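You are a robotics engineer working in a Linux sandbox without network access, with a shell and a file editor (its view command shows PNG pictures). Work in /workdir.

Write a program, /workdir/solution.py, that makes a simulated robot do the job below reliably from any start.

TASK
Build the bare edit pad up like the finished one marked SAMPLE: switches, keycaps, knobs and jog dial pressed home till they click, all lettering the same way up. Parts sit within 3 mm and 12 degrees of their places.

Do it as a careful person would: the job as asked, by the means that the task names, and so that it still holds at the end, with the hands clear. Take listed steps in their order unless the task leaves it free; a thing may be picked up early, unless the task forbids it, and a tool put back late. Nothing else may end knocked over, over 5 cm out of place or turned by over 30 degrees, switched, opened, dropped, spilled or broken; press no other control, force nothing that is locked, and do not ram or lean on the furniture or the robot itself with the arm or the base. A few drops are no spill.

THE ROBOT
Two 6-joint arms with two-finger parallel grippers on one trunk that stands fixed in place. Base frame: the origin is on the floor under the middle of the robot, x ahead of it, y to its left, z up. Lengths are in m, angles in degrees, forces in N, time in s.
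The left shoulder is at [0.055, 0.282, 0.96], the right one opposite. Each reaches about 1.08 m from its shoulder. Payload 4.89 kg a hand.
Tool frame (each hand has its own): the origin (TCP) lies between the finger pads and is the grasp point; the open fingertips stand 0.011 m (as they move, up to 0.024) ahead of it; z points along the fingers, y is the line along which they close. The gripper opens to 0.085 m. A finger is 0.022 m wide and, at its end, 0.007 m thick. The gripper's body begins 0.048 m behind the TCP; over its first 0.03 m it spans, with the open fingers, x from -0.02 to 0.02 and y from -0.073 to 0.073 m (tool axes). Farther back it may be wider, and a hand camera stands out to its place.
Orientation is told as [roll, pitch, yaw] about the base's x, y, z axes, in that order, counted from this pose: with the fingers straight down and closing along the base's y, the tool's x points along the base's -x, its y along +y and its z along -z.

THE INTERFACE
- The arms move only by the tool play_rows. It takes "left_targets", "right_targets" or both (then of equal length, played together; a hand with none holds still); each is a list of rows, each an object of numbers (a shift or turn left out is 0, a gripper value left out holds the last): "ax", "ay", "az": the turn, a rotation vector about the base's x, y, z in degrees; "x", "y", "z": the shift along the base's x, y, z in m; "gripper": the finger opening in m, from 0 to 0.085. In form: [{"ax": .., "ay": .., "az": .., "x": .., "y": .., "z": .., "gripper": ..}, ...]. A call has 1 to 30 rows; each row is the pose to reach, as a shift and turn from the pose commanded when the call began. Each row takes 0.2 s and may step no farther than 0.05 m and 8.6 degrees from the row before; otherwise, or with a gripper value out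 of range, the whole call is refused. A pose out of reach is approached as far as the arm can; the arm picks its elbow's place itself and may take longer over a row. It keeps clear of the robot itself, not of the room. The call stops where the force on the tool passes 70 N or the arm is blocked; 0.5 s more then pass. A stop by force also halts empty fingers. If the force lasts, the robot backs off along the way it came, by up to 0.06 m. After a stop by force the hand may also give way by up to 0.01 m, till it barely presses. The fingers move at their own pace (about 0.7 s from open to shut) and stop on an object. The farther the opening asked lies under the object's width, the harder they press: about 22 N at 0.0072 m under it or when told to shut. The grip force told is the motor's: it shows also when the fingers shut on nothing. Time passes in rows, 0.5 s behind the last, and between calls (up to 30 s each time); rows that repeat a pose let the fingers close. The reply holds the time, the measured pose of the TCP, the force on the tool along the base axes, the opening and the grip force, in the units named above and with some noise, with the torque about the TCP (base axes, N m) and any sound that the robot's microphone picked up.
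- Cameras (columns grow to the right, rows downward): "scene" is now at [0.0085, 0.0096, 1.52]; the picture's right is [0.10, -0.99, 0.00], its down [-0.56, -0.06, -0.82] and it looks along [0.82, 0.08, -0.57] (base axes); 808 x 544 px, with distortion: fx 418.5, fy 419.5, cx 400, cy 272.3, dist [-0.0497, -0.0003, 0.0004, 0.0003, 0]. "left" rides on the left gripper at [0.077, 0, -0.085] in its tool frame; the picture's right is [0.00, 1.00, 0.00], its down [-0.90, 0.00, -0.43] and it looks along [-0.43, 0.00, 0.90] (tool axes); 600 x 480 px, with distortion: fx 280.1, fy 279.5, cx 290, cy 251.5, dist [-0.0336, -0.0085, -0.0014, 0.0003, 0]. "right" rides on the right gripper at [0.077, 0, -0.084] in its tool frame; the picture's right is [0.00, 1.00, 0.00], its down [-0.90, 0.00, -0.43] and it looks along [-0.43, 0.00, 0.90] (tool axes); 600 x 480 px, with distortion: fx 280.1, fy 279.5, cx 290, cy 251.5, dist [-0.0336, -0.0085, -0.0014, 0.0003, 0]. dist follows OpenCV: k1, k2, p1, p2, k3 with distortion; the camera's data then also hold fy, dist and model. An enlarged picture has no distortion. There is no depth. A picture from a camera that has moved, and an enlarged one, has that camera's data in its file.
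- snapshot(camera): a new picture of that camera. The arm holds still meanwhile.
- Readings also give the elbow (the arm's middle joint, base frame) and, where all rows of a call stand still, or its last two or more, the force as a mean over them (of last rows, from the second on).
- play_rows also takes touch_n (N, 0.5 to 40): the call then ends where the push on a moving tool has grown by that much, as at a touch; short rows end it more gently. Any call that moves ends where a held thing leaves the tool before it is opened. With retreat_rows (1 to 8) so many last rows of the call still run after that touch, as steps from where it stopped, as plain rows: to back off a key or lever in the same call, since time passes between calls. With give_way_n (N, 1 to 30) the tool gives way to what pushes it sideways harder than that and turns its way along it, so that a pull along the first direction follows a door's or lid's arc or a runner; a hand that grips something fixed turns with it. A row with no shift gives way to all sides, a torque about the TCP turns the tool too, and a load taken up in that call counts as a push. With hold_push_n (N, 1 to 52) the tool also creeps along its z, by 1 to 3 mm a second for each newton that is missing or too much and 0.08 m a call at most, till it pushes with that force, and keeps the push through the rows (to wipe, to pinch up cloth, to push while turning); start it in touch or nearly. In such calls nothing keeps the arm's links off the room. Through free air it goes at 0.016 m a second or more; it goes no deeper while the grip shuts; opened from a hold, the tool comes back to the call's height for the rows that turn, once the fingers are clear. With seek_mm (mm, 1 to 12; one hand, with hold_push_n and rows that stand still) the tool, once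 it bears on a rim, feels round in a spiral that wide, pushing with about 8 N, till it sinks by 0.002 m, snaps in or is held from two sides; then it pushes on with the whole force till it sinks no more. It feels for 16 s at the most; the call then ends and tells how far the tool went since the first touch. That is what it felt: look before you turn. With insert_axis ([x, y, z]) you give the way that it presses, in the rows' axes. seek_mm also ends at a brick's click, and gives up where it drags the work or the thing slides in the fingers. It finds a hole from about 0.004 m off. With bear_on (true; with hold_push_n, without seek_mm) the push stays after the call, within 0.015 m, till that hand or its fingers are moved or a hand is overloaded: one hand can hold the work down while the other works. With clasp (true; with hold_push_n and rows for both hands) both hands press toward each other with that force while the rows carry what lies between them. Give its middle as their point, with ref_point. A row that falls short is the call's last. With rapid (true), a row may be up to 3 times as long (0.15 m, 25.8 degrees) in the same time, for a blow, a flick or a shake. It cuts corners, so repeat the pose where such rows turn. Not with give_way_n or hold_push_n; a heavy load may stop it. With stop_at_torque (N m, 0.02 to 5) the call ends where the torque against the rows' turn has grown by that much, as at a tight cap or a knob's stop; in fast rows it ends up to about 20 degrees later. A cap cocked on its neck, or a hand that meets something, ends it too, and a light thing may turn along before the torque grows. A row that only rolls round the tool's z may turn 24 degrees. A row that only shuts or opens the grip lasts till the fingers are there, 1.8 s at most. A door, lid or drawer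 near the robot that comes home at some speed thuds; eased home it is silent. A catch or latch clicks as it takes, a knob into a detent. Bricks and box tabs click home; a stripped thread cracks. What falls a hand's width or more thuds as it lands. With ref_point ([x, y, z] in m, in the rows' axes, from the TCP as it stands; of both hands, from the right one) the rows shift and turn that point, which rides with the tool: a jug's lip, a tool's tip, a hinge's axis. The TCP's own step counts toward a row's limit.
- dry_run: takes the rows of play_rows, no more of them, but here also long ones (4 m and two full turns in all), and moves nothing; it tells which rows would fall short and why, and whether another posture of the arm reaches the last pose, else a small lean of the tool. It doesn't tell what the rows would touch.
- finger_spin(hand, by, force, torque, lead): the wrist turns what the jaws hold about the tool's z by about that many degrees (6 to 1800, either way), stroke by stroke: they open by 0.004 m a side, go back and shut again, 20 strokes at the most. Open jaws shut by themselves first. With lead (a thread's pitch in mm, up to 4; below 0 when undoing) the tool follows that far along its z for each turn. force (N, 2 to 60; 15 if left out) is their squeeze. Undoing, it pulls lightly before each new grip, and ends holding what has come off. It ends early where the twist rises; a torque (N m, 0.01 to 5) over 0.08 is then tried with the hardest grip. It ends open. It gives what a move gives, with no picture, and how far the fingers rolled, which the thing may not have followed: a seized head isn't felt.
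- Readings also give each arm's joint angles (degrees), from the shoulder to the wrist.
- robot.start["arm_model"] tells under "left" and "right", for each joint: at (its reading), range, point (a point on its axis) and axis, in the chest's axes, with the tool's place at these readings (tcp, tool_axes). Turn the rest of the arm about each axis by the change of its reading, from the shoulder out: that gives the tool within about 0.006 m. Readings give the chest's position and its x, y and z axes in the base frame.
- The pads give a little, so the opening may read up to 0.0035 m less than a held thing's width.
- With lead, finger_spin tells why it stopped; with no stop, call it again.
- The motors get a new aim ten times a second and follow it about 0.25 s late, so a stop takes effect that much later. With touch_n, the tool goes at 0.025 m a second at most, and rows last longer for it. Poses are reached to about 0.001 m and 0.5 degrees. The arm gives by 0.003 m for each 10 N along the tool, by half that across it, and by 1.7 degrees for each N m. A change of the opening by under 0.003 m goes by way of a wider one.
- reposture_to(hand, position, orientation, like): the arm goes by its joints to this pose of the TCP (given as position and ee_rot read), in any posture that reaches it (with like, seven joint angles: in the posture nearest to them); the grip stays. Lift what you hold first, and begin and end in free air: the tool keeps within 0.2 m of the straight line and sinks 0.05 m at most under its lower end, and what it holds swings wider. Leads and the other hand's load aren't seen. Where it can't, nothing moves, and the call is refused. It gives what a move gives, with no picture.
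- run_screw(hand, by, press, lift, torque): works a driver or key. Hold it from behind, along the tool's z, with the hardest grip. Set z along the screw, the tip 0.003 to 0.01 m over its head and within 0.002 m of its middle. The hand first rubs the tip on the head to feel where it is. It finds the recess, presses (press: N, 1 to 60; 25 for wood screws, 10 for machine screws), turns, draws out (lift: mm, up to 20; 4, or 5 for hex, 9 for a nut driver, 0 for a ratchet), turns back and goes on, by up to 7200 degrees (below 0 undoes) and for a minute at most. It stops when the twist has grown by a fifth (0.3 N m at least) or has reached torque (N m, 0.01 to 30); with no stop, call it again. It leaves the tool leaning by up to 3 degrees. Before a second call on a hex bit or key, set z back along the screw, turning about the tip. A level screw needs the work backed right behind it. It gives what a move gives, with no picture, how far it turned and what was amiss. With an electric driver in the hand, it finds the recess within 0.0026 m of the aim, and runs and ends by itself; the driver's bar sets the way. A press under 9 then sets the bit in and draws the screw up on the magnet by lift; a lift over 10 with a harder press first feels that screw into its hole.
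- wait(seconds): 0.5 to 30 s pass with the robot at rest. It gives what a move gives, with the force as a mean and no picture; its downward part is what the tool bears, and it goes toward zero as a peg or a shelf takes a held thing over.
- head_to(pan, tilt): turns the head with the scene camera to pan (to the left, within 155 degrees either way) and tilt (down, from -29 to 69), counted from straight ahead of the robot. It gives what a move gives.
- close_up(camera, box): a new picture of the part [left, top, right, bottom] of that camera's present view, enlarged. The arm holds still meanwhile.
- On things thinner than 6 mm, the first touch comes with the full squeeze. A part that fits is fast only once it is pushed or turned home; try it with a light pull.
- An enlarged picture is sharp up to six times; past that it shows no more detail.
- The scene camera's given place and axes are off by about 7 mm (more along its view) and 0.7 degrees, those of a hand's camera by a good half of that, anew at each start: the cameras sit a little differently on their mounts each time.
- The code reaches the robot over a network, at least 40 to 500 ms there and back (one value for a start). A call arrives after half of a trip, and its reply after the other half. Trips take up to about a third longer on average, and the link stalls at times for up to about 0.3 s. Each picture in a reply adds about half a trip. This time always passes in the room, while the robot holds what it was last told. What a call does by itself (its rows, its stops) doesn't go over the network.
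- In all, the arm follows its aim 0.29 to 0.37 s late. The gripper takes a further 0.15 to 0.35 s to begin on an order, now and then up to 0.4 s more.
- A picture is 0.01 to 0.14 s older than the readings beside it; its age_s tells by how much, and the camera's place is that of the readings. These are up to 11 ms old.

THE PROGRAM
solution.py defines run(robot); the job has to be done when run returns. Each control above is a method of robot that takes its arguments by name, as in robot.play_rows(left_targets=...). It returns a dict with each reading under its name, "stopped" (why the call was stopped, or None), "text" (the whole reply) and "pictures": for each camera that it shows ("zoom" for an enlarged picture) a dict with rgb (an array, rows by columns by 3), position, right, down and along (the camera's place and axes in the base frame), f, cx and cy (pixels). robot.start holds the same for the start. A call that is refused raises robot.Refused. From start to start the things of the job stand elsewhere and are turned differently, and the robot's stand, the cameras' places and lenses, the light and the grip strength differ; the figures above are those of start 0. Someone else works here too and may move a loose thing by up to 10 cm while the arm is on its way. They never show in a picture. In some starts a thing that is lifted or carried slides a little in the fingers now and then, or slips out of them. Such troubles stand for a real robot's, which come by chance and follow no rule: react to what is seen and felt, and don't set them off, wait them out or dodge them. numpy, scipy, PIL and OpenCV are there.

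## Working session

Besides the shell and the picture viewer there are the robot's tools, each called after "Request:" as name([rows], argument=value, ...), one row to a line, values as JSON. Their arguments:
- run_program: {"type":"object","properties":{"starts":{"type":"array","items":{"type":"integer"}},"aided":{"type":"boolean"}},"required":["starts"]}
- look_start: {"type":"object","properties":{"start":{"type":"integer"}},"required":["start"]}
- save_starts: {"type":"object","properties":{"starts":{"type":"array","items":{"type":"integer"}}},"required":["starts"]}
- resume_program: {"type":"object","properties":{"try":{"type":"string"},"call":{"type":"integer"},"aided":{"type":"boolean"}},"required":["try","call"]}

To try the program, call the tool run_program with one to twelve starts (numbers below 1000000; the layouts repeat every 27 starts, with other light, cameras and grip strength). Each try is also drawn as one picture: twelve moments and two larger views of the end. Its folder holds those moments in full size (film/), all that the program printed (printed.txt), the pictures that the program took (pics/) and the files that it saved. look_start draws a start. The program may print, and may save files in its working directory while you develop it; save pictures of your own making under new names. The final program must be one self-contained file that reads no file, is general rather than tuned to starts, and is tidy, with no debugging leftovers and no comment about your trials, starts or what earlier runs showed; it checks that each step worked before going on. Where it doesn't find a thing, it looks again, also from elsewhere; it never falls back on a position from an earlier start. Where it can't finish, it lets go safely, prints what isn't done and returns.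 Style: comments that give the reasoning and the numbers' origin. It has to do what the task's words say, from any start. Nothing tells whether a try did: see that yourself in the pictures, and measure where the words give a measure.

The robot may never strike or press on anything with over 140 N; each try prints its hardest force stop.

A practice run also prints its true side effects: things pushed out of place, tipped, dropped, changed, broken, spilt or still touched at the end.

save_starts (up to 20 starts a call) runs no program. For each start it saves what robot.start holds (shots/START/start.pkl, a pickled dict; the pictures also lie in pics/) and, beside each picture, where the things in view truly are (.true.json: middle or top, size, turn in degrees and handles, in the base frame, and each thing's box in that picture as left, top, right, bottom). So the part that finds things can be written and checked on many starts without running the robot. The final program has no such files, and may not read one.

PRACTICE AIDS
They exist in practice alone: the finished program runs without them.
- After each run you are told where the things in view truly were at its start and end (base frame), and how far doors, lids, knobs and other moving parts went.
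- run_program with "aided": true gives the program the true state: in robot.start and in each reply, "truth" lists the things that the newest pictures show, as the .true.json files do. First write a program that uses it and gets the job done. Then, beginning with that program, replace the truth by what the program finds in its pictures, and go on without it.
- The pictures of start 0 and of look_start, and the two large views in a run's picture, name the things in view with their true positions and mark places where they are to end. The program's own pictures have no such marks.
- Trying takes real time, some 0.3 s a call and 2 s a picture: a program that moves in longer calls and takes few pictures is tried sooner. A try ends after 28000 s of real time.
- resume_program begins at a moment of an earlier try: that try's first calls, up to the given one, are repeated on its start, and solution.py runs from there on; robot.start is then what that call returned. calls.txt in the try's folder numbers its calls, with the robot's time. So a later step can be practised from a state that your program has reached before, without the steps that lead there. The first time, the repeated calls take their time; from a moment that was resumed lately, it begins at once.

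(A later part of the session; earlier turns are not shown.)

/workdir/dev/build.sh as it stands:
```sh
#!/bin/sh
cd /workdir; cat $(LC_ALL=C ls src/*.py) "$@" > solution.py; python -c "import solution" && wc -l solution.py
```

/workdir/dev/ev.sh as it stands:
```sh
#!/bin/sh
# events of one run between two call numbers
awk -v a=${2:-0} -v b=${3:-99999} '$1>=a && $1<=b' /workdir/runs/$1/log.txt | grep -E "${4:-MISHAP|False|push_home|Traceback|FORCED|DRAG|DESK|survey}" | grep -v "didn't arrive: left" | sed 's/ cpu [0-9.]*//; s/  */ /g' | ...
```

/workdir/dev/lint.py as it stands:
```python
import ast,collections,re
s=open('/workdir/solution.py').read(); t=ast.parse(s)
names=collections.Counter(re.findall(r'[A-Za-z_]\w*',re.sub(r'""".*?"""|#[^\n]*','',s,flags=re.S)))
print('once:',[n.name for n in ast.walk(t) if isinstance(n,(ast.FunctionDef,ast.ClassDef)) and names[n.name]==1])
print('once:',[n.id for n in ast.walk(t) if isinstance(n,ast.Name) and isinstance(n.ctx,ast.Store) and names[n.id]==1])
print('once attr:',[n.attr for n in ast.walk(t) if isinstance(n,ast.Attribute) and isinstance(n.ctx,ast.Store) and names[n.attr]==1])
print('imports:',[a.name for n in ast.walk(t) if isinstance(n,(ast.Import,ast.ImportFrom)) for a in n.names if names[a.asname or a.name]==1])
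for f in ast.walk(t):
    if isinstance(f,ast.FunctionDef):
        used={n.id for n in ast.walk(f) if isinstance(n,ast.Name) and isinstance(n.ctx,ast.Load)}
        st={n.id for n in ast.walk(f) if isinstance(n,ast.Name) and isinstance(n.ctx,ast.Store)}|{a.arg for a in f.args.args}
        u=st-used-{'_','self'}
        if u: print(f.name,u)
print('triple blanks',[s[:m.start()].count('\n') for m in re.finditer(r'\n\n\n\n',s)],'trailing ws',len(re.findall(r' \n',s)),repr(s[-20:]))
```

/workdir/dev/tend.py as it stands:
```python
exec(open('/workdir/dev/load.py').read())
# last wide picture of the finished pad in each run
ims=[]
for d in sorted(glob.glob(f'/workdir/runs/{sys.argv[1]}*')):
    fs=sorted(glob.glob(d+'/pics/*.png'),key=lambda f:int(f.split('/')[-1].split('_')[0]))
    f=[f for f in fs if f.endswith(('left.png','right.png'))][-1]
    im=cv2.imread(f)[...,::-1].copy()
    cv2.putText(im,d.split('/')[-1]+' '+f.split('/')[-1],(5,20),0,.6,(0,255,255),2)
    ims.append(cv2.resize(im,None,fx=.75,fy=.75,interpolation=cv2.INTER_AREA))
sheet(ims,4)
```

Request:
run_program(starts=[1,3,5,8], aided=true)

```text
start 1: the program ran to its end; ended at 1419 s after 875 calls; force stops 0; side effects: none; picture: runs/043_start1/film.png
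truly, at the start (base frame, m): bare edit pad middle [0.795, 0.1, 0.798], turned -90.0 degrees; key switch middle [0.71, 0.091, 0.787], turned -81.0 degrees; rec keycap middle [0.688, 0.2, 0.786], turned -13.0 degrees; key switch middle [0.715, 0.143, 0.787], turned 170.0 degrees; play keycap middle [0.717, -0.074, 0.786], turned -14.0 degrees; key switch middle [0.692, 0.259, 0.787], turned 11.0 degrees; stop keycap middle [0.771, -0.058, 0.786], turned 27.0 degrees; key switch middle [0.678, 0.391, 0.787], turned 29.0 degrees; loop keycap middle [0.69, -0.03, 0.786], turned -77.0 degrees; key switch middle [0.661, 0.097, 0.787], turned -129.0 degrees; undo keycap middle [0.751, -0.247, 0.786], turned 97.0 degrees; key switch middle [0.874, 0.17, 0.787], turned -152.0 degrees; mark keycap middle [0.716, 0.011, 0.786], turned 123.0 degrees; key switch middle [0.865, 0.351, 0.787], turned 93.0 degrees; solo keycap middle [0.693, 0.048, 0.786], turned -91.0 degrees; key switch middle [0.746, 0.469, 0.787], turned -166.0 degrees
truly, at the end (base frame, m): bare edit pad middle [0.795, 0.1, 0.798], turned -90.0 degrees; key switch middle [0.815, 0.174, 0.807], turned -89.0 degrees; rec keycap middle [0.775, 0.174, 0.817], turned -90.0 degrees; key switch middle [0.815, 0.151, 0.807], turned 90.0 degrees; play keycap middle [0.775, 0.151, 0.817], turned -90.0 degrees; stop keycap middle [0.775, 0.128, 0.817], turned -84.0 degrees; key switch middle [0.815, 0.128, 0.807], turned 1.0 degrees; loop keycap middle [0.775, 0.105, 0.817], turned -89.0 degrees; undo keycap middle [0.815, 0.174, 0.817], turned -90.0 degrees; mark keycap middle [0.815, 0.151, 0.817], turned -90.0 degrees; solo keycap middle [0.815, 0.128, 0.817], turned -90.0 degrees; key switch middle [0.815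, 0.105, 0.807], turned 1.0 degrees; save keycap middle [0.815, 0.105, 0.817], turned -90.0 degrees; small pad knob middle [0.824, 0.064, 0.814], turned -95.0 degrees; small pad knob middle [0.824, 0.026, 0.814], turned -155.0 degrees; jog dial middle [0.778, 0.045, 0.814], turned -92.0 degrees
The pad is built up.

start 3: the program ran to its end; ended at 1594 s after 1167 calls; force stops 0; side effects: none; picture: runs/043_start3/film.png
truly, at the start (base frame, m): bare edit pad middle [0.895, 0.2, 0.798], turned -90.0 degrees; key switch middle [0.786, 0.513, 0.787], turned -167.0 degrees; rec keycap middle [0.984, 0.224, 0.786], turned 61.0 degrees; key switch middle [0.976, 0.522, 0.787], turned -121.0 degrees; play keycap middle [0.829, 0.015, 0.786], turned 125.0 degrees; key switch middle [0.778, 0.151, 0.787], turned 29.0 degrees; stop keycap middle [0.838, -0.074, 0.786], turned -148.0 degrees; key switch middle [0.939, 0.373, 0.787], turned -118.0 degrees; loop keycap middle [0.78, 0.014, 0.786], turned -36.0 degrees; key switch middle [0.906, 0.323, 0.787], turned -165.0 degrees; undo keycap middle [0.769, -0.027, 0.786], turned 78.0 degrees; key switch middle [0.926, 0.414, 0.787], turned 180.0 degrees; mark keycap middle [0.887, -0.167, 0.786], turned 50.0 degrees; key switch middle [0.773, 0.437, 0.787], turned 36.0 degrees; solo keycap middle [0.816, 0.153, 0.786], turned -158.0 degrees; key switch middle [0.974, 0.338, 0.787], turned 176.0 degrees
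truly, at the end (base frame, m): bare edit pad middle [0.895, 0.2, 0.798], turned -90.0 degrees; rec keycap middle [0.875, 0.274, 0.817], turned -90.0 degrees; key switch middle [0.875, 0.274, 0.807], turned 180.0 degrees; play keycap middle [0.875, 0.251, 0.817], turned -90.0 degrees; stop keycap middle [0.875, 0.228, 0.817], turned -91.0 degrees; loop keycap middle [0.875, 0.205, 0.817], turned -90.0 degrees; undo keycap middle [0.915, 0.274, 0.817], turned -91.0 degrees; mark keycap middle [0.915, 0.251, 0.817], turned -90.0 degrees; solo keycap middle [0.915, 0.228, 0.817], turned -89.0 degrees; key switch middle [0.915, 0.274, 0.807], turned 90.0 degrees; save keycap middle [0.915, 0.205, 0.817], turned -90.0 degrees; small pad knob middle [0.924, 0.164, 0.814], turned -160.0 degrees; small pad knob middle [0.924, 0.126, 0.814], turned -6.0 degrees; jog dial middle [0.878, 0.145, 0.814], turned 78.0 degrees; b two piano key middle [0.637, -0.542, 0.67], turned to -0.0 degrees (shut 0.0, open 3.0); c three piano key middle [0.638, -0.561, 0.67], turned to -0.0 degrees (shut 0.0, open 3.0)
truly, parts that move: b two piano key turns from 0 (shut) to 3 (open) degrees: -0 at the start, -0 to -0 on the way, -0 at the end; c three piano key turns from 0 (shut) to 3 (open) degrees: -0 at the start, -0 to -0 on the way, -0 at the end
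The pad is built up.

start 5: the program ran to its end; ended at 1289 s after 959 calls; force stops 0; side effects: none; picture: runs/043_start5/film.png
truly, at the start (base frame, m): bare edit pad middle [0.845, 0.1, 0.798], turned -90.0 degrees; key switch middle [0.76, 0.196, 0.787], turned -84.0 degrees; rec keycap middle [0.807, -0.074, 0.786], turned -166.0 degrees; key switch middle [0.756, 0.062, 0.787], turned -38.0 degrees; play keycap middle [0.79, -0.21, 0.786], turned 146.0 degrees; key switch middle [0.917, 0.297, 0.787], turned 14.0 degrees; stop keycap middle [0.75, 0.02, 0.786], turned -132.0 degrees; key switch middle [0.947, -0.007, 0.787], turned 142.0 degrees; loop keycap middle [0.767, -0.032, 0.786], turned -138.0 degrees; key switch middle [0.842, 0.404, 0.787], turned 63.0 degrees; undo keycap middle [0.743, -0.215, 0.786], turned -173.0 degrees; key switch middle [0.884, 0.294, 0.787], turned 176.0 degrees; mark keycap middle [0.957, 0.118, 0.786], turned 162.0 degrees; key switch middle [0.735, 0.416, 0.787], turned 173.0 degrees; solo keycap middle [0.716, -0.024, 0.786], turned 30.0 degrees; key switch middle [0.905, 0.239, 0.787], turned -19.0 degrees
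truly, at the end (base frame, m): bare edit pad middle [0.845, 0.1, 0.798], turned -90.0 degrees; rec keycap middle [0.825, 0.174, 0.817], turned -90.0 degrees; key switch middle [0.865, 0.174, 0.807], turned 0.0 degrees; play keycap middle [0.825, 0.151, 0.817], turned -90.0 degrees; key switch middle [0.865, 0.105, 0.807], turned 90.0 degrees; stop keycap middle [0.825, 0.128, 0.817], turned -90.0 degrees; key switch middle [0.865, 0.128, 0.807], turned 91.0 degrees; loop keycap middle [0.825, 0.105, 0.817], turned -90.0 degrees; undo keycap middle [0.865, 0.174, 0.817], turned -90.0 degrees; mark keycap middle [0.865, 0.151, 0.817], turned -90.0 degrees; solo keycap middle [0.865, 0.128, 0.817], turned -90.0 degrees; key switch middle [0.865, 0.151, 0.807], turned -90.0 degrees; save keycap middle [0.865, 0.105, 0.817], turned -91.0 degrees; small pad knob middle [0.873, 0.064, 0.814], turned -175.0 degrees; small pad knob middle [0.873, 0.026, 0.814], turned 12.0 degrees; jog dial middle [0.827, 0.045, 0.814], turned -147.0 degrees
The pad is built up.

start 8: the program ran to its end; ended at 1590 s after 1200 calls; force stops 0; side effects: none; picture: runs/043_start8/film.png
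truly, at the start (base frame, m): bare edit pad middle [0.845, 0.15, 0.798], turned -90.0 degrees; key switch middle [0.905, 0.469, 0.787], turned 12.0 degrees; rec keycap middle [0.743, 0.136, 0.786], turned -165.0 degrees; key switch middle [0.801, -0.002, 0.787], turned 177.0 degrees; play keycap middle [0.78, -0.078, 0.786], turned -161.0 degrees; key switch middle [0.937, 0.084, 0.787], turned 42.0 degrees; stop keycap middle [0.769, -0.208, 0.786], turned -74.0 degrees; key switch middle [0.893, 0.362, 0.787], turned 119.0 degrees; loop keycap middle [0.764, -0.003, 0.786], turned 159.0 degrees; key switch middle [0.935, 0.264, 0.787], turned -117.0 degrees; undo keycap middle [0.737, -0.052, 0.786], turned 7.0 degrees; key switch middle [0.835, 0.486, 0.787], turned -110.0 degrees; mark keycap middle [0.767, 0.212, 0.786], turned 11.0 degrees; key switch middle [0.923, 0.409, 0.787], turned -50.0 degrees; solo keycap middle [0.759, 0.081, 0.786], turned 11.0 degrees; key switch middle [0.751, 0.452, 0.787], turned 131.0 degrees
truly, at the end (base frame, m): bare edit pad middle [0.844, 0.15, 0.798], turned -90.0 degrees; key switch middle [0.824, 0.224, 0.807], turned 1.0 degrees; rec keycap middle [0.824, 0.224, 0.817], turned -90.0 degrees; play keycap middle [0.824, 0.201, 0.817], turned -90.0 degrees; key switch middle [0.864, 0.201, 0.807], turned 1.0 degrees; stop keycap middle [0.824, 0.178, 0.817], turned -89.0 degrees; loop keycap middle [0.824, 0.155, 0.817], turned -90.0 degrees; key switch middle [0.864, 0.155, 0.807], turned -89.0 degrees; undo keycap middle [0.864, 0.224, 0.817], turned -90.0 degrees; key switch middle [0.864, 0.178, 0.807], turned -180.0 degrees; mark keycap middle [0.864, 0.201, 0.817], turned -90.0 degrees; key switch middle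 [0.864, 0.224, 0.807], turned -90.0 degrees; solo keycap middle [0.864, 0.178, 0.817], turned -90.0 degrees; save keycap middle [0.864, 0.155, 0.817], turned -90.0 degrees; small pad knob middle [0.874, 0.114, 0.814], turned 98.0 degrees; small pad knob middle [0.874, 0.076, 0.814], turned 88.0 degrees
The pad is built up.
```

```bash
cd /workdir && for s in 1 3 5 8; do echo == $s; grep -E "FORCED|PLUCK|DRAG|MISHAP" runs/043_start$s/log.txt | cut -c1-150; done
```

```text
== 1
 185   301 FORCED DROP switch [813.3 105.9 833.9]
 185   301 MISHAP the arm didn't arrive: left the tool
 197   314   grasp switch left cost 13.7 DESK tilt 22 PLUCK 17 slant 0 lean 22 tip [-0.1  0.9  4.7] stretch 0.715 roll -77 clash 0.0 cpu 0.7
 307   503 FORCED DROP switch [774.1 152.9 834. ]
 307   503 MISHAP the arm didn't arrive: left the tool
 395   653 FORCED DROP switch [774.5 104.5 833.7]
 395   653 MISHAP the arm didn't arrive: left the tool
 493   825 FORCED DROP orange keycap [814.3 150.1 844.4]
 493   825 MISHAP the arm didn't arrive: left the tool
 683  1120 FORCED DROP black keycap [774.9 127.  845.9]
 683  1120 MISHAP the arm didn't arrive: left the tool
== 3
  95   124 MISHAP it has slipped
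 121   157 MISHAP the hand was stopped on its way down
 135   172   grasp switch left cost 12.7 DESK tilt 85 PLUCK 11 slant 0 lean 85 tip [-2.   0.1  6.2] stretch 0.767 roll 41 clash 0.0 cpu 0.6
 192   260 FORCED DROP switch [915.4 272.9 834.4]
 192   260 MISHAP the arm didn't arrive: left the tool
 241   323 MISHAP it is no longer where it was
 262   354 FORCED DROP switch [915.3 252.  834.1]
 262   354 MISHAP the arm didn't arrive: left the tool
 394   525 MISHAP the move was refused: row 1 steps farther than a row can; nothing moved
 486   654 FORCED DROP switch [874.4 252.1 834.1]
 486   654 MISHAP the arm didn't arrive: left the tool
 734  1010 FORCED DROP purple keycap [915.3 228.6 847.4]
 734  1010 MISHAP the arm didn't arrive: left the tool
 917  1261 FORCED DROP black keycap [874.7 226.9 847.3]
 917  1261 MISHAP the arm didn't arrive: left the tool
== 5
 177   242 FORCED DROP switch [864.5 129.  834.2]
 177   242 MISHAP the arm didn't arrive: left the tool
 284   383 FORCED DROP switch [823.4 150.8 835. ]
 284   383 MISHAP the arm didn't arrive: left the tool
 326   444 FORCED DROP switch [825.1 126.7 833.7]
 326   444 MISHAP the arm didn't arrive: left the tool
 504   696 FORCED DROP purple keycap [866.  128.2 847.2]
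 504   696 MISHAP the arm didn't arrive: left the tool
 801  1086 FORCED DROP knob [873.8  65.8 841.3]
 801  1086 MISHAP the arm didn't arrive: left the tool
== 8
  76    97 MISHAP it is no longer where it was
 189   246 FORCED DROP switch [864.8 177.6 835.2]
 189   246 MISHAP the arm didn't arrive: left the tool
 230   314 FORCED DROP switch [862.2 179.7 834.1]
 230   314 MISHAP the arm didn't arrive: left the tool
 320   456 MISHAP the hand was stopped on its way down
 437   615 FORCED DROP switch [823.7 223.2 833.8]
 437   615 MISHAP the arm didn't arrive: left the tool
 516   720 FORCED DROP switch [823.4 176.7 832.9]
 516   720 MISHAP the arm didn't arrive: left the tool
 528   729   grasp switch left cost 12.7 DESK tilt 106 PLUCK 13 slant 0 lean 106 tip [-1.4 -0.   6.3] stretch 0.708 roll 50 clash 0.0 cpu 0.8
 697   959 FORCED DROP orange keycap [864.9 201.1 845.9]
 697   959 MISHAP the arm didn't arrive: left the tool
 709   968   grasp orange keycap left cost 16.2 DESK tilt 180 PLUCK 19 slant 0 lean 180 tip [0.  0.  3.1] stretch 0.709 roll 15 clash 0.0 cpu 0.5
```

```bash
cd /workdir && dev/ev.sh 043_start3 385 400 . 200 | grep -v truth; echo; dev/ev.sh 043_start1 680 712 . 200 | grep -v truth; echo; dev/ev.sh 043_start3 85 150 "grasp|MISHAP|!|picked|set down|id " 200
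```

```text
 386 517 settle [-0.8 0.2 0.1] -> [ 0.7 -0.2 0.9] 3 rot [ 0. 0.2 -0.1]
 390 522 settle [0.4 0.4 0.6] -> [-0.5 0.3 0.8] 3 rot [-0. 0.1 -0.1]
 392 524 picked switch gap 15.6
 393 525 ! play_rows stopped in row 2 (left hand): the held thing left the tool; the comman []
 394 525 MISHAP the move was refused: row 1 steps farther than a row can; nothing moved

 680 1112 picked black keycap gap 18.1
 683 1120 FORCED DROP black keycap [774.9 127. 845.9]
 694 1135 id black keycap [690, 694] [779.4 129.6 812.5] -> black keycap q 0.86 [774.5 128.4 812.7] yaw -82.5 tilt 2.9 0.94 0.30 0.46 0.27
 695 1135 pad 695 True 0.73 moved [-0.8 -0.1 0. ] -0.10
 700 1147 pad 700 True 0.72 moved [0.3 0.5 0. ] 0.20
 702 1152 settle [ 1.1 -1.1 -0. ] -> [-0.3 -0.1 -0.3] 1 rot [ 0. 0. -0.3]
 703 1154 ! play_rows stopped in row 7 (left hand): the force on the tool changed by as much ['heard: snap']
 704 1156 push_home black keycap True
 704 1156 home black keycap True 696 q 0.94 [ 1.3 -0.2 0. ] yaw 6.6 tilt 0.0
 704 1156 SEAT 14 black keycap True
 712 1165 id yellow keycap [708, 712] [690.1 -30.4 785.5] -> yellow keycap q 0.97 [689.9 -30.2 779.8] yaw -76.3 tilt 0.0 0.87 0.26 0.56 0.25
 712 1165 grasp yellow keycap left cost 0.0 seat slant 0 lean 0 tip [-0. 0. 1.5] stretch 0.668 roll -51 clash 0.0

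 86 114 picked switch gap 15.4
 95 124 MISHAP it has slipped
 96 125 ! play_rows stopped in row 1 (left hand): the held thing left the tool; the comman []
 106 135 id switch [102, 106] [905.8 321.4 787.4] -> switch q 0.89 [906.4 323.4 780. ] yaw 14.3 tilt 0.0
 106 135 grasp switch left cost 0.0 seat slant 0 lean 0 tip [0. 0. 6.4] stretch 0.747 roll 12 clash 0.0
 117 152 picked switch gap 15.5
 121 157 ! play_rows stopped in row 1 (left hand): the force on the tool changed by as much []
 121 157 MISHAP the hand was stopped on its way down
 124 162 ! play_rows stopped in row 1 (left hand): the force on the tool changed by as much []
 126 165 set down [931.2 339.5 787.1]
 134 172 id switch [130, 134] [910.2 276.7 811.4] -> switch q 0.73 [919.5 269.1 807.9] yaw -148.5 tilt 84.7
 135 172 grasp switch left cost 12.7 DESK tilt 85 PLUCK 11 slant 0 lean 85 tip [-2. 0.1 6.2] stretch 0.767 roll 41 clash 0.0
 144 190 picked switch gap 15.7
 148 197 set down [808.3 218.3 789.8]
```

```bash
cd /workdir && dev/build.sh && python dev/lint.py; awk 'length>100 {print FILENAME": "FNR}' solution.py; rm -rf dev/src_044; cp -r src dev/src_044; cp solution.py dev/final_044.py; grep -nE "open\(|pickle|truth|_log|DEVELOP" solution.py
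```

```text
2357 solution.py
once: ['run', '__add__']
once: []
once attr: []
imports: []
triple blanks [] trailing ws 0 ' pad is built up.")\n'
```

Request:
run_program(starts=[181,182,183,184,185,186,187,188,189,190,191,192])

```text
start 181: the program ran to its end; ended at 1307 s after 934 calls; force stops 0; side effects: none; picture: runs/044_start181/film.png
truly, at the start (base frame, m): bare edit pad middle [0.862, 0.0, 0.798], turned 55.0 degrees; key switch middle [0.87, 0.355, 0.787], turned -24.0 degrees; rec keycap middle [0.865, -0.172, 0.786], turned -77.0 degrees; key switch middle [0.948, 0.382, 0.787], turned 4.0 degrees; play keycap middle [0.826, -0.382, 0.786], turned 85.0 degrees; key switch middle [0.847, 0.309, 0.787], turned -133.0 degrees; stop keycap middle [0.824, -0.177, 0.786], turned -139.0 degrees; key switch middle [0.995, 0.043, 0.787], turned -149.0 degrees; loop keycap middle [0.799, -0.138, 0.786], turned -80.0 degrees; key switch middle [0.799, 0.309, 0.787], turned 100.0 degrees; undo keycap middle [0.86, -0.294, 0.786], turned -92.0 degrees; key switch middle [0.921, 0.201, 0.787], turned 95.0 degrees; mark keycap middle [0.822, -0.291, 0.786], turned -19.0 degrees; key switch middle [0.991, -0.056, 0.787], turned 112.0 degrees; solo keycap middle [0.782, -0.207, 0.786], turned 91.0 degrees; key switch middle [0.778, 0.179, 0.787], turned 171.0 degrees
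truly, at the end (base frame, m): bare edit pad middle [0.861, 0.0, 0.798], turned 56.0 degrees; key switch middle [0.862, -0.035, 0.807], turned 55.0 degrees; rec keycap middle [0.836, -0.072, 0.817], turned 55.0 degrees; key switch middle [0.875, -0.016, 0.807], turned 56.0 degrees; play keycap middle [0.849, -0.054, 0.817], turned 55.0 degrees; key switch middle [0.836, -0.072, 0.807], turned 145.0 degrees; stop keycap middle [0.862, -0.035, 0.817], turned 55.0 degrees; key switch middle [0.816, -0.031, 0.807], turned -124.0 degrees; loop keycap middle [0.875, -0.016, 0.817], turned 55.0 degrees; key switch middle [0.849, -0.054, 0.807], turned 146.0 degrees; undo keycap middle [0.803, -0.05, 0.817], turned 55.0 degrees; key switch middle [0.842, 0.007, 0.807], turned 145.0 degrees; mark keycap middle [0.816, -0.031, 0.817], turned 55.0 degrees; key switch middle [0.803, -0.05, 0.807], turned 145.0 degrees; solo keycap middle [0.829, -0.012, 0.817], turned 56.0 degrees; key switch middle [0.829, -0.012, 0.807], turned -125.0 degrees
The pad is built up.

start 182: the program ran to its end; ended at 1354 s after 899 calls; force stops 0; side effects: none; picture: runs/044_start182/film.png
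truly, at the start (base frame, m): bare edit pad middle [0.795, 0.1, 0.798], turned -90.0 degrees; key switch middle [0.693, 0.18, 0.787], turned 119.0 degrees; rec keycap middle [0.7, -0.003, 0.786], turned 44.0 degrees; key switch middle [0.881, 0.207, 0.787], turned -136.0 degrees; play keycap middle [0.715, -0.08, 0.786], turned 96.0 degrees; key switch middle [0.864, 0.475, 0.787], turned -149.0 degrees; stop keycap middle [0.851, -0.25, 0.786], turned 83.0 degrees; key switch middle [0.89, 0.133, 0.787], turned -135.0 degrees; loop keycap middle [0.693, 0.113, 0.786], turned -63.0 degrees; key switch middle [0.794, 0.469, 0.787], turned 120.0 degrees; undo keycap middle [0.718, -0.122, 0.786], turned 126.0 degrees; key switch middle [0.885, 0.327, 0.787], turned 76.0 degrees; mark keycap middle [0.744, -0.279, 0.786], turned 23.0 degrees; key switch middle [0.874, 0.375, 0.787], turned -65.0 degrees; solo keycap middle [0.672, -0.105, 0.786], turned -42.0 degrees; key switch middle [0.706, 0.409, 0.787], turned -124.0 degrees
truly, at the end (base frame, m): bare edit pad middle [0.794, 0.1, 0.798], turned -90.0 degrees; key switch middle [0.814, 0.174, 0.807], turned 90.0 degrees; rec keycap middle [0.774, 0.174, 0.817], turned -90.0 degrees; key switch middle [0.814, 0.105, 0.807], turned 180.0 degrees; play keycap middle [0.774, 0.151, 0.817], turned -91.0 degrees; stop keycap middle [0.774, 0.128, 0.817], turned -90.0 degrees; key switch middle [0.814, 0.128, 0.807], turned 180.0 degrees; loop keycap middle [0.774, 0.105, 0.817], turned -90.0 degrees; undo keycap middle [0.814, 0.174, 0.817], turned -90.0 degrees; mark keycap middle [0.814, 0.151, 0.817], turned -90.0 degrees; key switch middle [0.814, 0.151, 0.807], turned 0.0 degrees; solo keycap middle [0.814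, 0.128, 0.817], turned -91.0 degrees; key switch middle [0.774, 0.105, 0.807], turned 179.0 degrees; save keycap middle [0.814, 0.105, 0.817], turned -90.0 degrees; small pad knob middle [0.823, 0.026, 0.814], turned 23.0 degrees; small pad knob middle [0.823, 0.064, 0.814], turned -16.0 degrees
switch: a finger rests on something and would jam; trying again
The pad is built up.

start 183: the program ran to its end; ended at 1126 s after 845 calls; force stops 0; side effects: none; picture: runs/044_start183/film.png
truly, at the start (base frame, m): bare edit pad middle [0.795, 0.05, 0.798], turned -90.0 degrees; key switch middle [0.71, -0.034, 0.787], turned -120.0 degrees; rec keycap middle [0.811, 0.175, 0.786], turned -16.0 degrees; key switch middle [0.887, 0.099, 0.787], turned -34.0 degrees; play keycap middle [0.745, -0.243, 0.786], turned 82.0 degrees; key switch middle [0.683, 0.278, 0.787], turned 49.0 degrees; stop keycap middle [0.746, -0.147, 0.786], turned 19.0 degrees; key switch middle [0.672, 0.205, 0.787], turned 62.0 degrees; loop keycap middle [0.883, 0.004, 0.786], turned -135.0 degrees; key switch middle [0.884, 0.135, 0.787], turned -19.0 degrees; undo keycap middle [0.885, -0.047, 0.786], turned 23.0 degrees; key switch middle [0.866, 0.217, 0.787], turned 70.0 degrees; mark keycap middle [0.692, -0.313, 0.786], turned -103.0 degrees; key switch middle [0.708, 0.047, 0.787], turned 114.0 degrees; solo keycap middle [0.718, 0.119, 0.786], turned 2.0 degrees; key switch middle [0.686, -0.101, 0.787], turned -156.0 degrees
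truly, at the end (base frame, m): bare edit pad middle [0.795, 0.05, 0.798], turned -90.0 degrees; rec keycap middle [0.774, 0.124, 0.817], turned -89.0 degrees; key switch middle [0.814, 0.078, 0.807], turned -90.0 degrees; play keycap middle [0.774, 0.101, 0.817], turned -89.0 degrees; key switch middle [0.775, 0.055, 0.807], turned 0.0 degrees; stop keycap middle [0.774, 0.078, 0.817], turned -89.0 degrees; loop keycap middle [0.775, 0.055, 0.817], turned -90.0 degrees; undo keycap middle [0.814, 0.124, 0.817], turned -90.0 degrees; key switch middle [0.815, 0.055, 0.807], turned 0.0 degrees; mark keycap middle [0.814, 0.101, 0.817], turned -90.0 degrees; key switch middle [0.814, 0.124, 0.807], turned 90.0 degrees; solo keycap middle [0.814, 0.078, 0.817], turned -90.0 degrees; key switch middle [0.814, 0.101, 0.807], turned -180.0 degrees; save keycap middle [0.815, 0.055, 0.817], turned -90.0 degrees; small pad knob middle [0.824, -0.024, 0.814], turned 36.0 degrees; small pad knob middle [0.824, 0.014, 0.814], turned -19.0 degrees
The pad is built up.

start 184: the program ran to its end; ended at 1183 s after 884 calls; force stops 0; side effects: none; picture: runs/044_start184/film.png
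truly, at the start (base frame, m): bare edit pad middle [0.845, 0.15, 0.798], turned -90.0 degrees; key switch middle [0.886, 0.296, 0.787], turned -101.0 degrees; rec keycap middle [0.751, 0.079, 0.786], turned -32.0 degrees; key switch middle [0.774, 0.467, 0.787], turned -47.0 degrees; play keycap middle [0.789, -0.176, 0.786], turned 82.0 degrees; key switch middle [0.833, 0.453, 0.787], turned 53.0 degrees; stop keycap middle [0.745, -0.214, 0.786], turned -127.0 degrees; key switch middle [0.746, 0.538, 0.787], turned 114.0 degrees; loop keycap middle [0.949, 0.172, 0.786], turned -157.0 degrees; key switch middle [0.927, 0.261, 0.787], turned 160.0 degrees; undo keycap middle [0.775, -0.1, 0.786], turned -177.0 degrees; key switch middle [0.92, 0.452, 0.787], turned -58.0 degrees; mark keycap middle [0.76, 0.235, 0.786], turned -54.0 degrees; key switch middle [0.763, 0.188, 0.787], turned -14.0 degrees; solo keycap middle [0.727, 0.023, 0.786], turned 86.0 degrees; key switch middle [0.738, 0.348, 0.787], turned -74.0 degrees
truly, at the end (base frame, m): bare edit pad middle [0.844, 0.15, 0.798], turned -90.0 degrees; key switch middle [0.864, 0.201, 0.807], turned -180.0 degrees; rec keycap middle [0.824, 0.224, 0.817], turned -89.0 degrees; play keycap middle [0.824, 0.201, 0.817], turned -90.0 degrees; stop keycap middle [0.824, 0.178, 0.817], turned -89.0 degrees; loop keycap middle [0.824, 0.155, 0.817], turned -90.0 degrees; key switch middle [0.864, 0.178, 0.807], turned 90.0 degrees; undo keycap middle [0.864, 0.224, 0.817], turned -90.0 degrees; key switch middle [0.824, 0.224, 0.807], turned -90.0 degrees; mark keycap middle [0.864, 0.201, 0.817], turned -90.0 degrees; key switch middle [0.864, 0.224, 0.807], turned 0.0 degrees; solo keycap middle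 [0.864, 0.178, 0.817], turned -90.0 degrees; save keycap middle [0.864, 0.155, 0.817], turned -90.0 degrees; small pad knob middle [0.874, 0.076, 0.814], turned -41.0 degrees; small pad knob middle [0.873, 0.114, 0.814], turned 25.0 degrees; jog dial middle [0.828, 0.095, 0.814], turned 131.0 degrees
yellow keycap: it has slid in the fingers; trying again
The pad is built up.

start 185: the program ran to its end; ended at 1425 s after 906 calls; force stops 0; side effects: none; picture: runs/044_start185/film.png
truly, at the start (base frame, m): bare edit pad middle [0.895, 0.1, 0.798], turned -90.0 degrees; key switch middle [0.949, 0.235, 0.787], turned -126.0 degrees; rec keycap middle [0.804, 0.132, 0.786], turned -117.0 degrees; key switch middle [0.877, -0.046, 0.787], turned -121.0 degrees; play keycap middle [0.814, 0.171, 0.786], turned -21.0 degrees; key switch middle [0.907, 0.428, 0.787], turned -169.0 degrees; stop keycap middle [0.814, -0.314, 0.786], turned 70.0 degrees; key switch middle [0.81, -0.039, 0.787], turned -9.0 degrees; loop keycap middle [0.775, -0.067, 0.786], turned -87.0 degrees; key switch middle [0.792, 0.424, 0.787], turned -66.0 degrees; undo keycap middle [0.77, -0.218, 0.786], turned 141.0 degrees; key switch middle [0.928, 0.29, 0.787], turned 97.0 degrees; mark keycap middle [0.81, -0.152, 0.786], turned 32.0 degrees; key switch middle [0.767, 0.288, 0.787], turned 154.0 degrees; solo keycap middle [0.819, -0.072, 0.786], turned -91.0 degrees; key switch middle [0.988, -0.002, 0.787], turned -23.0 degrees
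truly, at the end (base frame, m): bare edit pad middle [0.895, 0.1, 0.798], turned -90.0 degrees; rec keycap middle [0.875, 0.174, 0.817], turned -90.0 degrees; key switch middle [0.915, 0.174, 0.807], turned -90.0 degrees; play keycap middle [0.875, 0.151, 0.817], turned -90.0 degrees; stop keycap middle [0.875, 0.128, 0.817], turned -91.0 degrees; loop keycap middle [0.875, 0.105, 0.817], turned -90.0 degrees; key switch middle [0.875, 0.105, 0.807], turned 0.0 degrees; undo keycap middle [0.915, 0.174, 0.817], turned -90.0 degrees; mark keycap middle [0.915, 0.151, 0.817], turned -90.0 degrees; key switch middle [0.915, 0.105, 0.807], turned -90.0 degrees; solo keycap middle [0.915, 0.128, 0.817], turned -90.0 degrees; key switch middle [0.915, 0.128, 0.807], turned 90.0 degrees; save keycap middle [0.915, 0.105, 0.817], turned -91.0 degrees; small pad knob middle [0.924, 0.026, 0.814], turned 36.0 degrees; small pad knob middle [0.924, 0.064, 0.814], turned -180.0 degrees; jog dial middle [0.878, 0.045, 0.814], turned 90.0 degrees
The pad is built up.

start 186: the program ran to its end; ended at 1096 s after 862 calls; force stops 0; side effects: none; picture: runs/044_start186/film.png
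truly, at the start (base frame, m): bare edit pad middle [0.845, 0.05, 0.798], turned -90.0 degrees; key switch middle [0.914, 0.404, 0.787], turned -8.0 degrees; rec keycap middle [0.714, 0.015, 0.786], turned 92.0 degrees; key switch middle [0.908, 0.215, 0.787], turned 150.0 degrees; play keycap middle [0.763, 0.003, 0.786], turned 105.0 degrees; key switch middle [0.752, 0.041, 0.787], turned 103.0 degrees; stop keycap middle [0.749, -0.155, 0.786], turned 32.0 degrees; key switch middle [0.77, 0.084, 0.787], turned -8.0 degrees; loop keycap middle [0.737, -0.061, 0.786], turned -133.0 degrees; key switch middle [0.889, 0.272, 0.787], turned -120.0 degrees; undo keycap middle [0.792, -0.261, 0.786], turned 104.0 degrees; key switch middle [0.945, 0.136, 0.787], turned -57.0 degrees; mark keycap middle [0.803, -0.21, 0.786], turned 95.0 degrees; key switch middle [0.924, -0.034, 0.787], turned -158.0 degrees; solo keycap middle [0.727, 0.101, 0.786], turned -171.0 degrees; key switch middle [0.715, 0.148, 0.787], turned -4.0 degrees
truly, at the end (base frame, m): bare edit pad middle [0.845, 0.05, 0.798], turned -90.0 degrees; key switch middle [0.825, 0.124, 0.807], turned 0.0 degrees; rec keycap middle [0.825, 0.124, 0.817], turned -91.0 degrees; key switch middle [0.865, 0.055, 0.807], turned 90.0 degrees; play keycap middle [0.825, 0.101, 0.817], turned -90.0 degrees; key switch middle [0.865, 0.124, 0.807], turned 90.0 degrees; stop keycap middle [0.825, 0.078, 0.817], turned -90.0 degrees; loop keycap middle [0.825, 0.055, 0.817], turned -90.0 degrees; key switch middle [0.865, 0.078, 0.807], turned 180.0 degrees; undo keycap middle [0.865, 0.124, 0.817], turned -90.0 degrees; key switch middle [0.865, 0.101, 0.807], turned 0.0 degrees; mark keycap middle [0.865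, 0.101, 0.817], turned -90.0 degrees; key switch middle [0.825, 0.078, 0.807], turned -180.0 degrees; solo keycap middle [0.865, 0.078, 0.817], turned -90.0 degrees; key switch middle [0.825, 0.055, 0.807], turned -90.0 degrees; save keycap middle [0.865, 0.055, 0.817], turned -91.0 degrees
The pad is built up.

start 187: the program ran to its end; ended at 1233 s after 896 calls; force stops 0; side effects: none; picture: runs/044_start187/film.png
truly, at the start (base frame, m): bare edit pad middle [0.814, 0.095, 0.798], turned -177.0 degrees; key switch middle [0.902, 0.323, 0.787], turned -168.0 degrees; rec keycap middle [0.798, -0.062, 0.786], turned -89.0 degrees; key switch middle [0.852, 0.402, 0.787], turned -127.0 degrees; play keycap middle [0.817, -0.006, 0.786], turned 163.0 degrees; key switch middle [0.721, 0.32, 0.787], turned 43.0 degrees; stop keycap middle [0.778, -0.22, 0.786], turned -77.0 degrees; key switch middle [0.744, -0.126, 0.787], turned 27.0 degrees; loop keycap middle [0.819, -0.11, 0.786], turned -73.0 degrees; key switch middle [0.721, 0.229, 0.787], turned 63.0 degrees; undo keycap middle [0.716, -0.024, 0.786], turned 179.0 degrees; key switch middle [0.878, 0.181, 0.787], turned 126.0 degrees; mark keycap middle [0.933, -0.355, 0.786], turned -16.0 degrees; key switch middle [0.759, -0.007, 0.787], turned -84.0 degrees; solo keycap middle [0.93, 0.01, 0.786], turned 171.0 degrees; key switch middle [0.863, -0.009, 0.787], turned 52.0 degrees
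truly, at the end (base frame, m): bare edit pad middle [0.813, 0.095, 0.798], turned -177.0 degrees; key switch middle [0.84, 0.117, 0.807], turned -177.0 degrees; rec keycap middle [0.886, 0.119, 0.817], turned -177.0 degrees; key switch middle [0.863, 0.118, 0.807], turned -177.0 degrees; play keycap middle [0.863, 0.118, 0.817], turned -177.0 degrees; key switch middle [0.819, 0.075, 0.807], turned 3.0 degrees; stop keycap middle [0.84, 0.117, 0.817], turned -178.0 degrees; key switch middle [0.886, 0.119, 0.807], turned 3.0 degrees; loop keycap middle [0.817, 0.115, 0.817], turned -177.0 degrees; key switch middle [0.817, 0.115, 0.807], turned 93.0 degrees; undo keycap middle [0.888, 0.079, 0.817], turned -178.0 degrees; key switch middle [0.865, 0.078, 0.807], turned 93.0 degrees; mark keycap middle [0.865, 0.078, 0.817], turned -177.0 degrees; key switch middle [0.842, 0.077, 0.807], turned -87.0 degrees; solo keycap middle [0.842, 0.077, 0.817], turned -178.0 degrees; key switch middle [0.888, 0.079, 0.807], turned 93.0 degrees
orange keycap: the hand was stopped on its way down; trying again
The pad is built up.

start 188: the program ran to its end; ended at 1477 s after 1075 calls; force stops 0; side effects: none; picture: runs/044_start188/film.png
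truly, at the start (base frame, m): bare edit pad middle [0.895, 0.1, 0.798], turned -90.0 degrees; key switch middle [0.994, 0.171, 0.787], turned -119.0 degrees; rec keycap middle [0.896, -0.029, 0.786], turned -117.0 degrees; key switch middle [0.804, 0.203, 0.787], turned 34.0 degrees; play keycap middle [0.832, -0.046, 0.786], turned -69.0 degrees; key switch middle [0.802, 0.163, 0.787], turned 151.0 degrees; stop keycap middle [0.798, 0.03, 0.786], turned 67.0 degrees; loop keycap middle [0.805, 0.08, 0.786], turned -128.0 degrees; key switch middle [0.784, 0.493, 0.787], turned -44.0 degrees; undo keycap middle [0.83, -0.182, 0.786], turned 168.0 degrees; key switch middle [0.784, 0.407, 0.787], turned 50.0 degrees; mark keycap middle [0.825, -0.278, 0.786], turned 134.0 degrees; key switch middle [0.869, 0.471, 0.787], turned 109.0 degrees; solo keycap middle [0.811, -0.091, 0.786], turned -168.0 degrees; key switch middle [0.896, 0.408, 0.787], turned 93.0 degrees; save keycap middle [0.966, -0.026, 0.786], turned -128.0 degrees
truly, at the end (base frame, m): bare edit pad middle [0.895, 0.1, 0.798], turned -90.0 degrees; key switch middle [0.915, 0.105, 0.807], turned 0.0 degrees; rec keycap middle [0.875, 0.174, 0.817], turned -90.0 degrees; play keycap middle [0.875, 0.151, 0.817], turned -90.0 degrees; key switch middle [0.915, 0.174, 0.807], turned -180.0 degrees; stop keycap middle [0.875, 0.128, 0.817], turned -89.0 degrees; loop keycap middle [0.875, 0.105, 0.817], turned -90.0 degrees; undo keycap middle [0.915, 0.174, 0.817], turned -90.0 degrees; key switch middle [0.875, 0.105, 0.807], turned 90.0 degrees; mark keycap middle [0.915, 0.151, 0.817], turned -90.0 degrees; solo keycap middle [0.915, 0.128, 0.817], turned -89.0 degrees; save keycap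 middle [0.915, 0.105, 0.817], turned -90.0 degrees; small pad knob middle [0.924, 0.026, 0.814], turned -66.0 degrees; small pad knob middle [0.924, 0.064, 0.814], turned 143.0 degrees; jog dial middle [0.878, 0.045, 0.814], turned 178.0 degrees; f two piano key middle [0.637, -0.567, 0.67], turned to -0.0 degrees (shut 0.0, open 3.0)
truly, parts that move: f two piano key turns from 0 (shut) to 3 (open) degrees: -0 at the start, -0 to -0 on the way, -0 at the end
orange keycap: the arm didn't arrive: stopped in row 11 (right hand): the held thing left the tool; the commanded pose is now the measured one; trying again
white keycap: it has slid in the fingers; trying again
green keycap: it has slid in the fingers; trying again
The pad is built up.

start 189: the program ran to its end; ended at 974 s after 798 calls; force stops 0; side effects: none; picture: runs/044_start189/film.png
truly, at the start (base frame, m): bare edit pad middle [0.795, 0.15, 0.798], turned -90.0 degrees; key switch middle [0.829, 0.489, 0.787], turned -5.0 degrees; rec keycap middle [0.679, 0.133, 0.786], turned 155.0 degrees; key switch middle [0.835, 0.379, 0.787], turned 89.0 degrees; play keycap middle [0.693, -0.094, 0.786], turned 108.0 degrees; key switch middle [0.699, 0.108, 0.787], turned 127.0 degrees; stop keycap middle [0.762, -0.159, 0.786], turned 39.0 degrees; key switch middle [0.684, 0.231, 0.787], turned -164.0 degrees; loop keycap middle [0.706, -0.017, 0.786], turned -3.0 degrees; key switch middle [0.865, 0.505, 0.787], turned -91.0 degrees; undo keycap middle [0.897, 0.077, 0.786], turned -148.0 degrees; key switch middle [0.834, 0.44, 0.787], turned -120.0 degrees; mark keycap middle [0.882, 0.121, 0.786], turned -71.0 degrees; key switch middle [0.698, 0.038, 0.787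], turned -173.0 degrees; solo keycap middle [0.669, -0.046, 0.786], turned 162.0 degrees; key switch middle [0.68, 0.176, 0.787], turned 45.0 degrees
truly, at the end (base frame, m): bare edit pad middle [0.795, 0.15, 0.798], turned -90.0 degrees; key switch middle [0.775, 0.201, 0.807], turned -90.0 degrees; rec keycap middle [0.775, 0.224, 0.817], turned -90.0 degrees; play keycap middle [0.775, 0.201, 0.817], turned -90.0 degrees; stop keycap middle [0.775, 0.178, 0.817], turned -90.0 degrees; key switch middle [0.815, 0.224, 0.807], turned 180.0 degrees; loop keycap middle [0.775, 0.155, 0.817], turned -90.0 degrees; undo keycap middle [0.815, 0.224, 0.817], turned -91.0 degrees; key switch middle [0.775, 0.224, 0.807], turned 180.0 degrees; mark keycap middle [0.815, 0.201, 0.817], turned -90.0 degrees; solo keycap middle [0.815, 0.178, 0.817], turned -90.0 degrees; key switch middle [0.815, 0.201, 0.807], turned 0.0 degrees; save keycap middle [0.815, 0.155, 0.817], turned -90.0 degrees; small pad knob middle [0.824, 0.076, 0.814], turned -101.0 degrees; small pad knob middle [0.824, 0.114, 0.814], turned 56.0 degrees; jog dial middle [0.778, 0.095, 0.814], turned -101.0 degrees
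purple keycap: it is no longer where it was; trying again
The pad is built up.

start 190: the program ran to its end; ended at 1150 s after 761 calls; force stops 0; side effects: none; picture: runs/044_start190/film.png
truly, at the start (base frame, m): bare edit pad middle [0.795, 0.1, 0.798], turned -90.0 degrees; key switch middle [0.71, 0.091, 0.787], turned -81.0 degrees; rec keycap middle [0.688, 0.199, 0.786], turned -14.0 degrees; key switch middle [0.715, 0.143, 0.787], turned 170.0 degrees; play keycap middle [0.717, -0.074, 0.786], turned -14.0 degrees; key switch middle [0.692, 0.259, 0.787], turned 11.0 degrees; stop keycap middle [0.771, -0.058, 0.786], turned 27.0 degrees; key switch middle [0.678, 0.391, 0.787], turned 29.0 degrees; loop keycap middle [0.69, -0.03, 0.786], turned -77.0 degrees; key switch middle [0.661, 0.097, 0.787], turned -129.0 degrees; undo keycap middle [0.751, -0.247, 0.786], turned 97.0 degrees; key switch middle [0.874, 0.17, 0.787], turned -152.0 degrees; mark keycap middle [0.716, 0.011, 0.786], turned 123.0 degrees; key switch middle [0.865, 0.351, 0.787], turned 93.0 degrees; solo keycap middle [0.693, 0.048, 0.786], turned -91.0 degrees; key switch middle [0.746, 0.469, 0.787], turned -166.0 degrees
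truly, at the end (base frame, m): bare edit pad middle [0.794, 0.1, 0.798], turned -90.0 degrees; key switch middle [0.814, 0.151, 0.807], turned 0.0 degrees; rec keycap middle [0.774, 0.174, 0.817], turned -90.0 degrees; key switch middle [0.814, 0.174, 0.807], turned 180.0 degrees; play keycap middle [0.774, 0.151, 0.817], turned -90.0 degrees; stop keycap middle [0.774, 0.128, 0.817], turned -89.0 degrees; key switch middle [0.774, 0.174, 0.807], turned 0.0 degrees; loop keycap middle [0.774, 0.105, 0.817], turned -90.0 degrees; undo keycap middle [0.814, 0.174, 0.817], turned -90.0 degrees; key switch middle [0.774, 0.105, 0.807], turned 180.0 degrees; mark keycap middle [0.814, 0.151, 0.817], turned -90.0 degrees; key switch middle [0.814, 0.128, 0.807], turned 0.0 degrees; solo keycap middle [0.814, 0.128, 0.817], turned -90.0 degrees; key switch middle [0.814, 0.105, 0.807], turned 90.0 degrees; save keycap middle [0.814, 0.105, 0.817], turned -90.0 degrees; small pad knob middle [0.823, 0.064, 0.814], turned -95.0 degrees
The pad is built up.

start 191: the program ran to its end; ended at 1206 s after 897 calls; force stops 0; side effects: none; picture: runs/044_start191/film.png
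truly, at the start (base frame, m): bare edit pad middle [0.795, 0.0, 0.798], turned -90.0 degrees; key switch middle [0.756, 0.119, 0.788], turned 13.0 degrees; rec keycap middle [0.746, -0.156, 0.786], turned -84.0 degrees; key switch middle [0.685, 0.066, 0.787], turned -51.0 degrees; play keycap middle [0.792, -0.429, 0.786], turned 119.0 degrees; key switch middle [0.679, 0.114, 0.787], turned 7.0 degrees; stop keycap middle [0.69, -0.31, 0.786], turned 156.0 degrees; key switch middle [0.67, 0.257, 0.787], turned -91.0 degrees; loop keycap middle [0.695, -0.149, 0.786], turned -147.0 degrees; key switch middle [0.878, -0.018, 0.787], turned -56.0 degrees; undo keycap middle [0.741, -0.34, 0.786], turned 57.0 degrees; key switch middle [0.881, 0.366, 0.787], turned -37.0 degrees; mark keycap middle [0.706, -0.075, 0.786], turned 120.0 degrees; key switch middle [0.884, 0.226, 0.787], turned 43.0 degrees; solo keycap middle [0.719, -0.2, 0.786], turned -77.0 degrees; key switch middle [0.825, 0.283, 0.787], turned -3.0 degrees
truly, at the end (base frame, m): bare edit pad middle [0.794, 0.0, 0.798], turned -90.0 degrees; key switch middle [0.774, 0.005, 0.807], turned 0.0 degrees; rec keycap middle [0.773, 0.074, 0.817], turned -90.0 degrees; key switch middle [0.813, 0.074, 0.807], turned -90.0 degrees; play keycap middle [0.774, 0.051, 0.817], turned -90.0 degrees; key switch middle [0.774, 0.028, 0.807], turned -90.0 degrees; stop keycap middle [0.774, 0.028, 0.817], turned -90.0 degrees; key switch middle [0.814, 0.051, 0.807], turned 180.0 degrees; loop keycap middle [0.774, 0.005, 0.817], turned -90.0 degrees; undo keycap middle [0.813, 0.074, 0.817], turned -89.0 degrees; mark keycap middle [0.814, 0.051, 0.817], turned -90.0 degrees; key switch middle [0.814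, 0.005, 0.807], turned 0.0 degrees; solo keycap middle [0.814, 0.028, 0.817], turned -90.0 degrees; key switch middle [0.814, 0.028, 0.807], turned -90.0 degrees; save keycap middle [0.814, 0.005, 0.817], turned -90.0 degrees; small pad knob middle [0.823, -0.074, 0.814], turned 46.0 degrees
The pad is built up.

start 192: the program ran to its end; ended at 1306 s after 911 calls; force stops 0; side effects: none; picture: runs/044_start192/film.png
truly, at the start (base frame, m): bare edit pad middle [0.895, 0.2, 0.798], turned -90.0 degrees; key switch middle [0.786, 0.513, 0.787], turned -167.0 degrees; rec keycap middle [0.984, 0.224, 0.786], turned 61.0 degrees; play keycap middle [0.829, 0.015, 0.786], turned 125.0 degrees; key switch middle [0.778, 0.151, 0.787], turned 29.0 degrees; stop keycap middle [0.838, -0.074, 0.786], turned -148.0 degrees; key switch middle [0.939, 0.373, 0.787], turned -118.0 degrees; loop keycap middle [0.78, 0.014, 0.786], turned -36.0 degrees; key switch middle [0.906, 0.323, 0.787], turned -165.0 degrees; undo keycap middle [0.769, -0.027, 0.786], turned 78.0 degrees; key switch middle [0.926, 0.414, 0.787], turned 180.0 degrees; mark keycap middle [0.887, -0.167, 0.786], turned 50.0 degrees; key switch middle [0.773, 0.437, 0.787], turned 36.0 degrees; solo keycap middle [0.816, 0.153, 0.786], turned -158.0 degrees; key switch middle [0.974, 0.338, 0.787], turned 176.0 degrees; save keycap middle [0.813, 0.101, 0.786], turned -110.0 degrees
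truly, at the end (base frame, m): bare edit pad middle [0.895, 0.2, 0.798], turned -90.0 degrees; rec keycap middle [0.875, 0.273, 0.817], turned -90.0 degrees; play keycap middle [0.875, 0.25, 0.817], turned -90.0 degrees; stop keycap middle [0.875, 0.227, 0.817], turned -90.0 degrees; loop keycap middle [0.875, 0.204, 0.817], turned -90.0 degrees; undo keycap middle [0.915, 0.274, 0.817], turned -90.0 degrees; mark keycap middle [0.915, 0.251, 0.817], turned -90.0 degrees; key switch middle [0.875, 0.273, 0.807], turned 0.0 degrees; solo keycap middle [0.915, 0.228, 0.817], turned -91.0 degrees; key switch middle [0.915, 0.274, 0.807], turned 180.0 degrees; save keycap middle [0.915, 0.205, 0.817], turned -90.0 degrees; small pad knob middle [0.924, 0.164, 0.814], turned -166.0 degrees; small pad knob middle [0.924, 0.126, 0.814], turned -10.0 degrees; jog dial middle [0.878, 0.144, 0.814], turned 77.0 degrees; b two piano key middle [0.637, -0.542, 0.67], turned to -0.0 degrees (shut 0.0, open 3.0); c three piano key middle [0.638, -0.561, 0.67], turned to -0.0 degrees (shut 0.0, open 3.0)
truly, parts that move: monitor volume knob turns from -140 (shut) to 140 (open) degrees: 20 at the start, 20 to 20 on the way, 20 at the end; b two piano key turns from 0 (shut) to 3 (open) degrees: -0 at the start, -0 to -0 on the way, -0 at the end; c three piano key turns from 0 (shut) to 3 (open) degrees: -0 at the start, -0 to -0 on the way, -0 at the end; d three piano key turns from 0 (shut) to 3 (open) degrees: -0 at the start, -0 to -0 on the way, -0 at the end; tape play key slides from 0 (shut) to 3 (open) mm: -0 at the start, -0 to -0 on the way, -0 at the end; tape rewind key slides from 0 (shut) to 3 (open) mm: -0 at the start, -0 to -0 on the way, -0 at the end; tape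 stop key slides from 0 (shut) to 3 (open) mm: -0 at the start, -0 to -0 on the way, -0 at the end; tape forward key slides from 0 (shut) to 3 (open) mm: -0 at the start, -0 to -0 on the way, -0 at the end
switch: the arm didn't arrive: stopped in row 16 (left hand): the held thing left the tool; the commanded pose is now the measured one; trying again
The pad is built up.
```

```bash
cd /workdir && python dev/tend.py 044; cmp solution.py dev/final_044.py && echo same
```

```text
same
```

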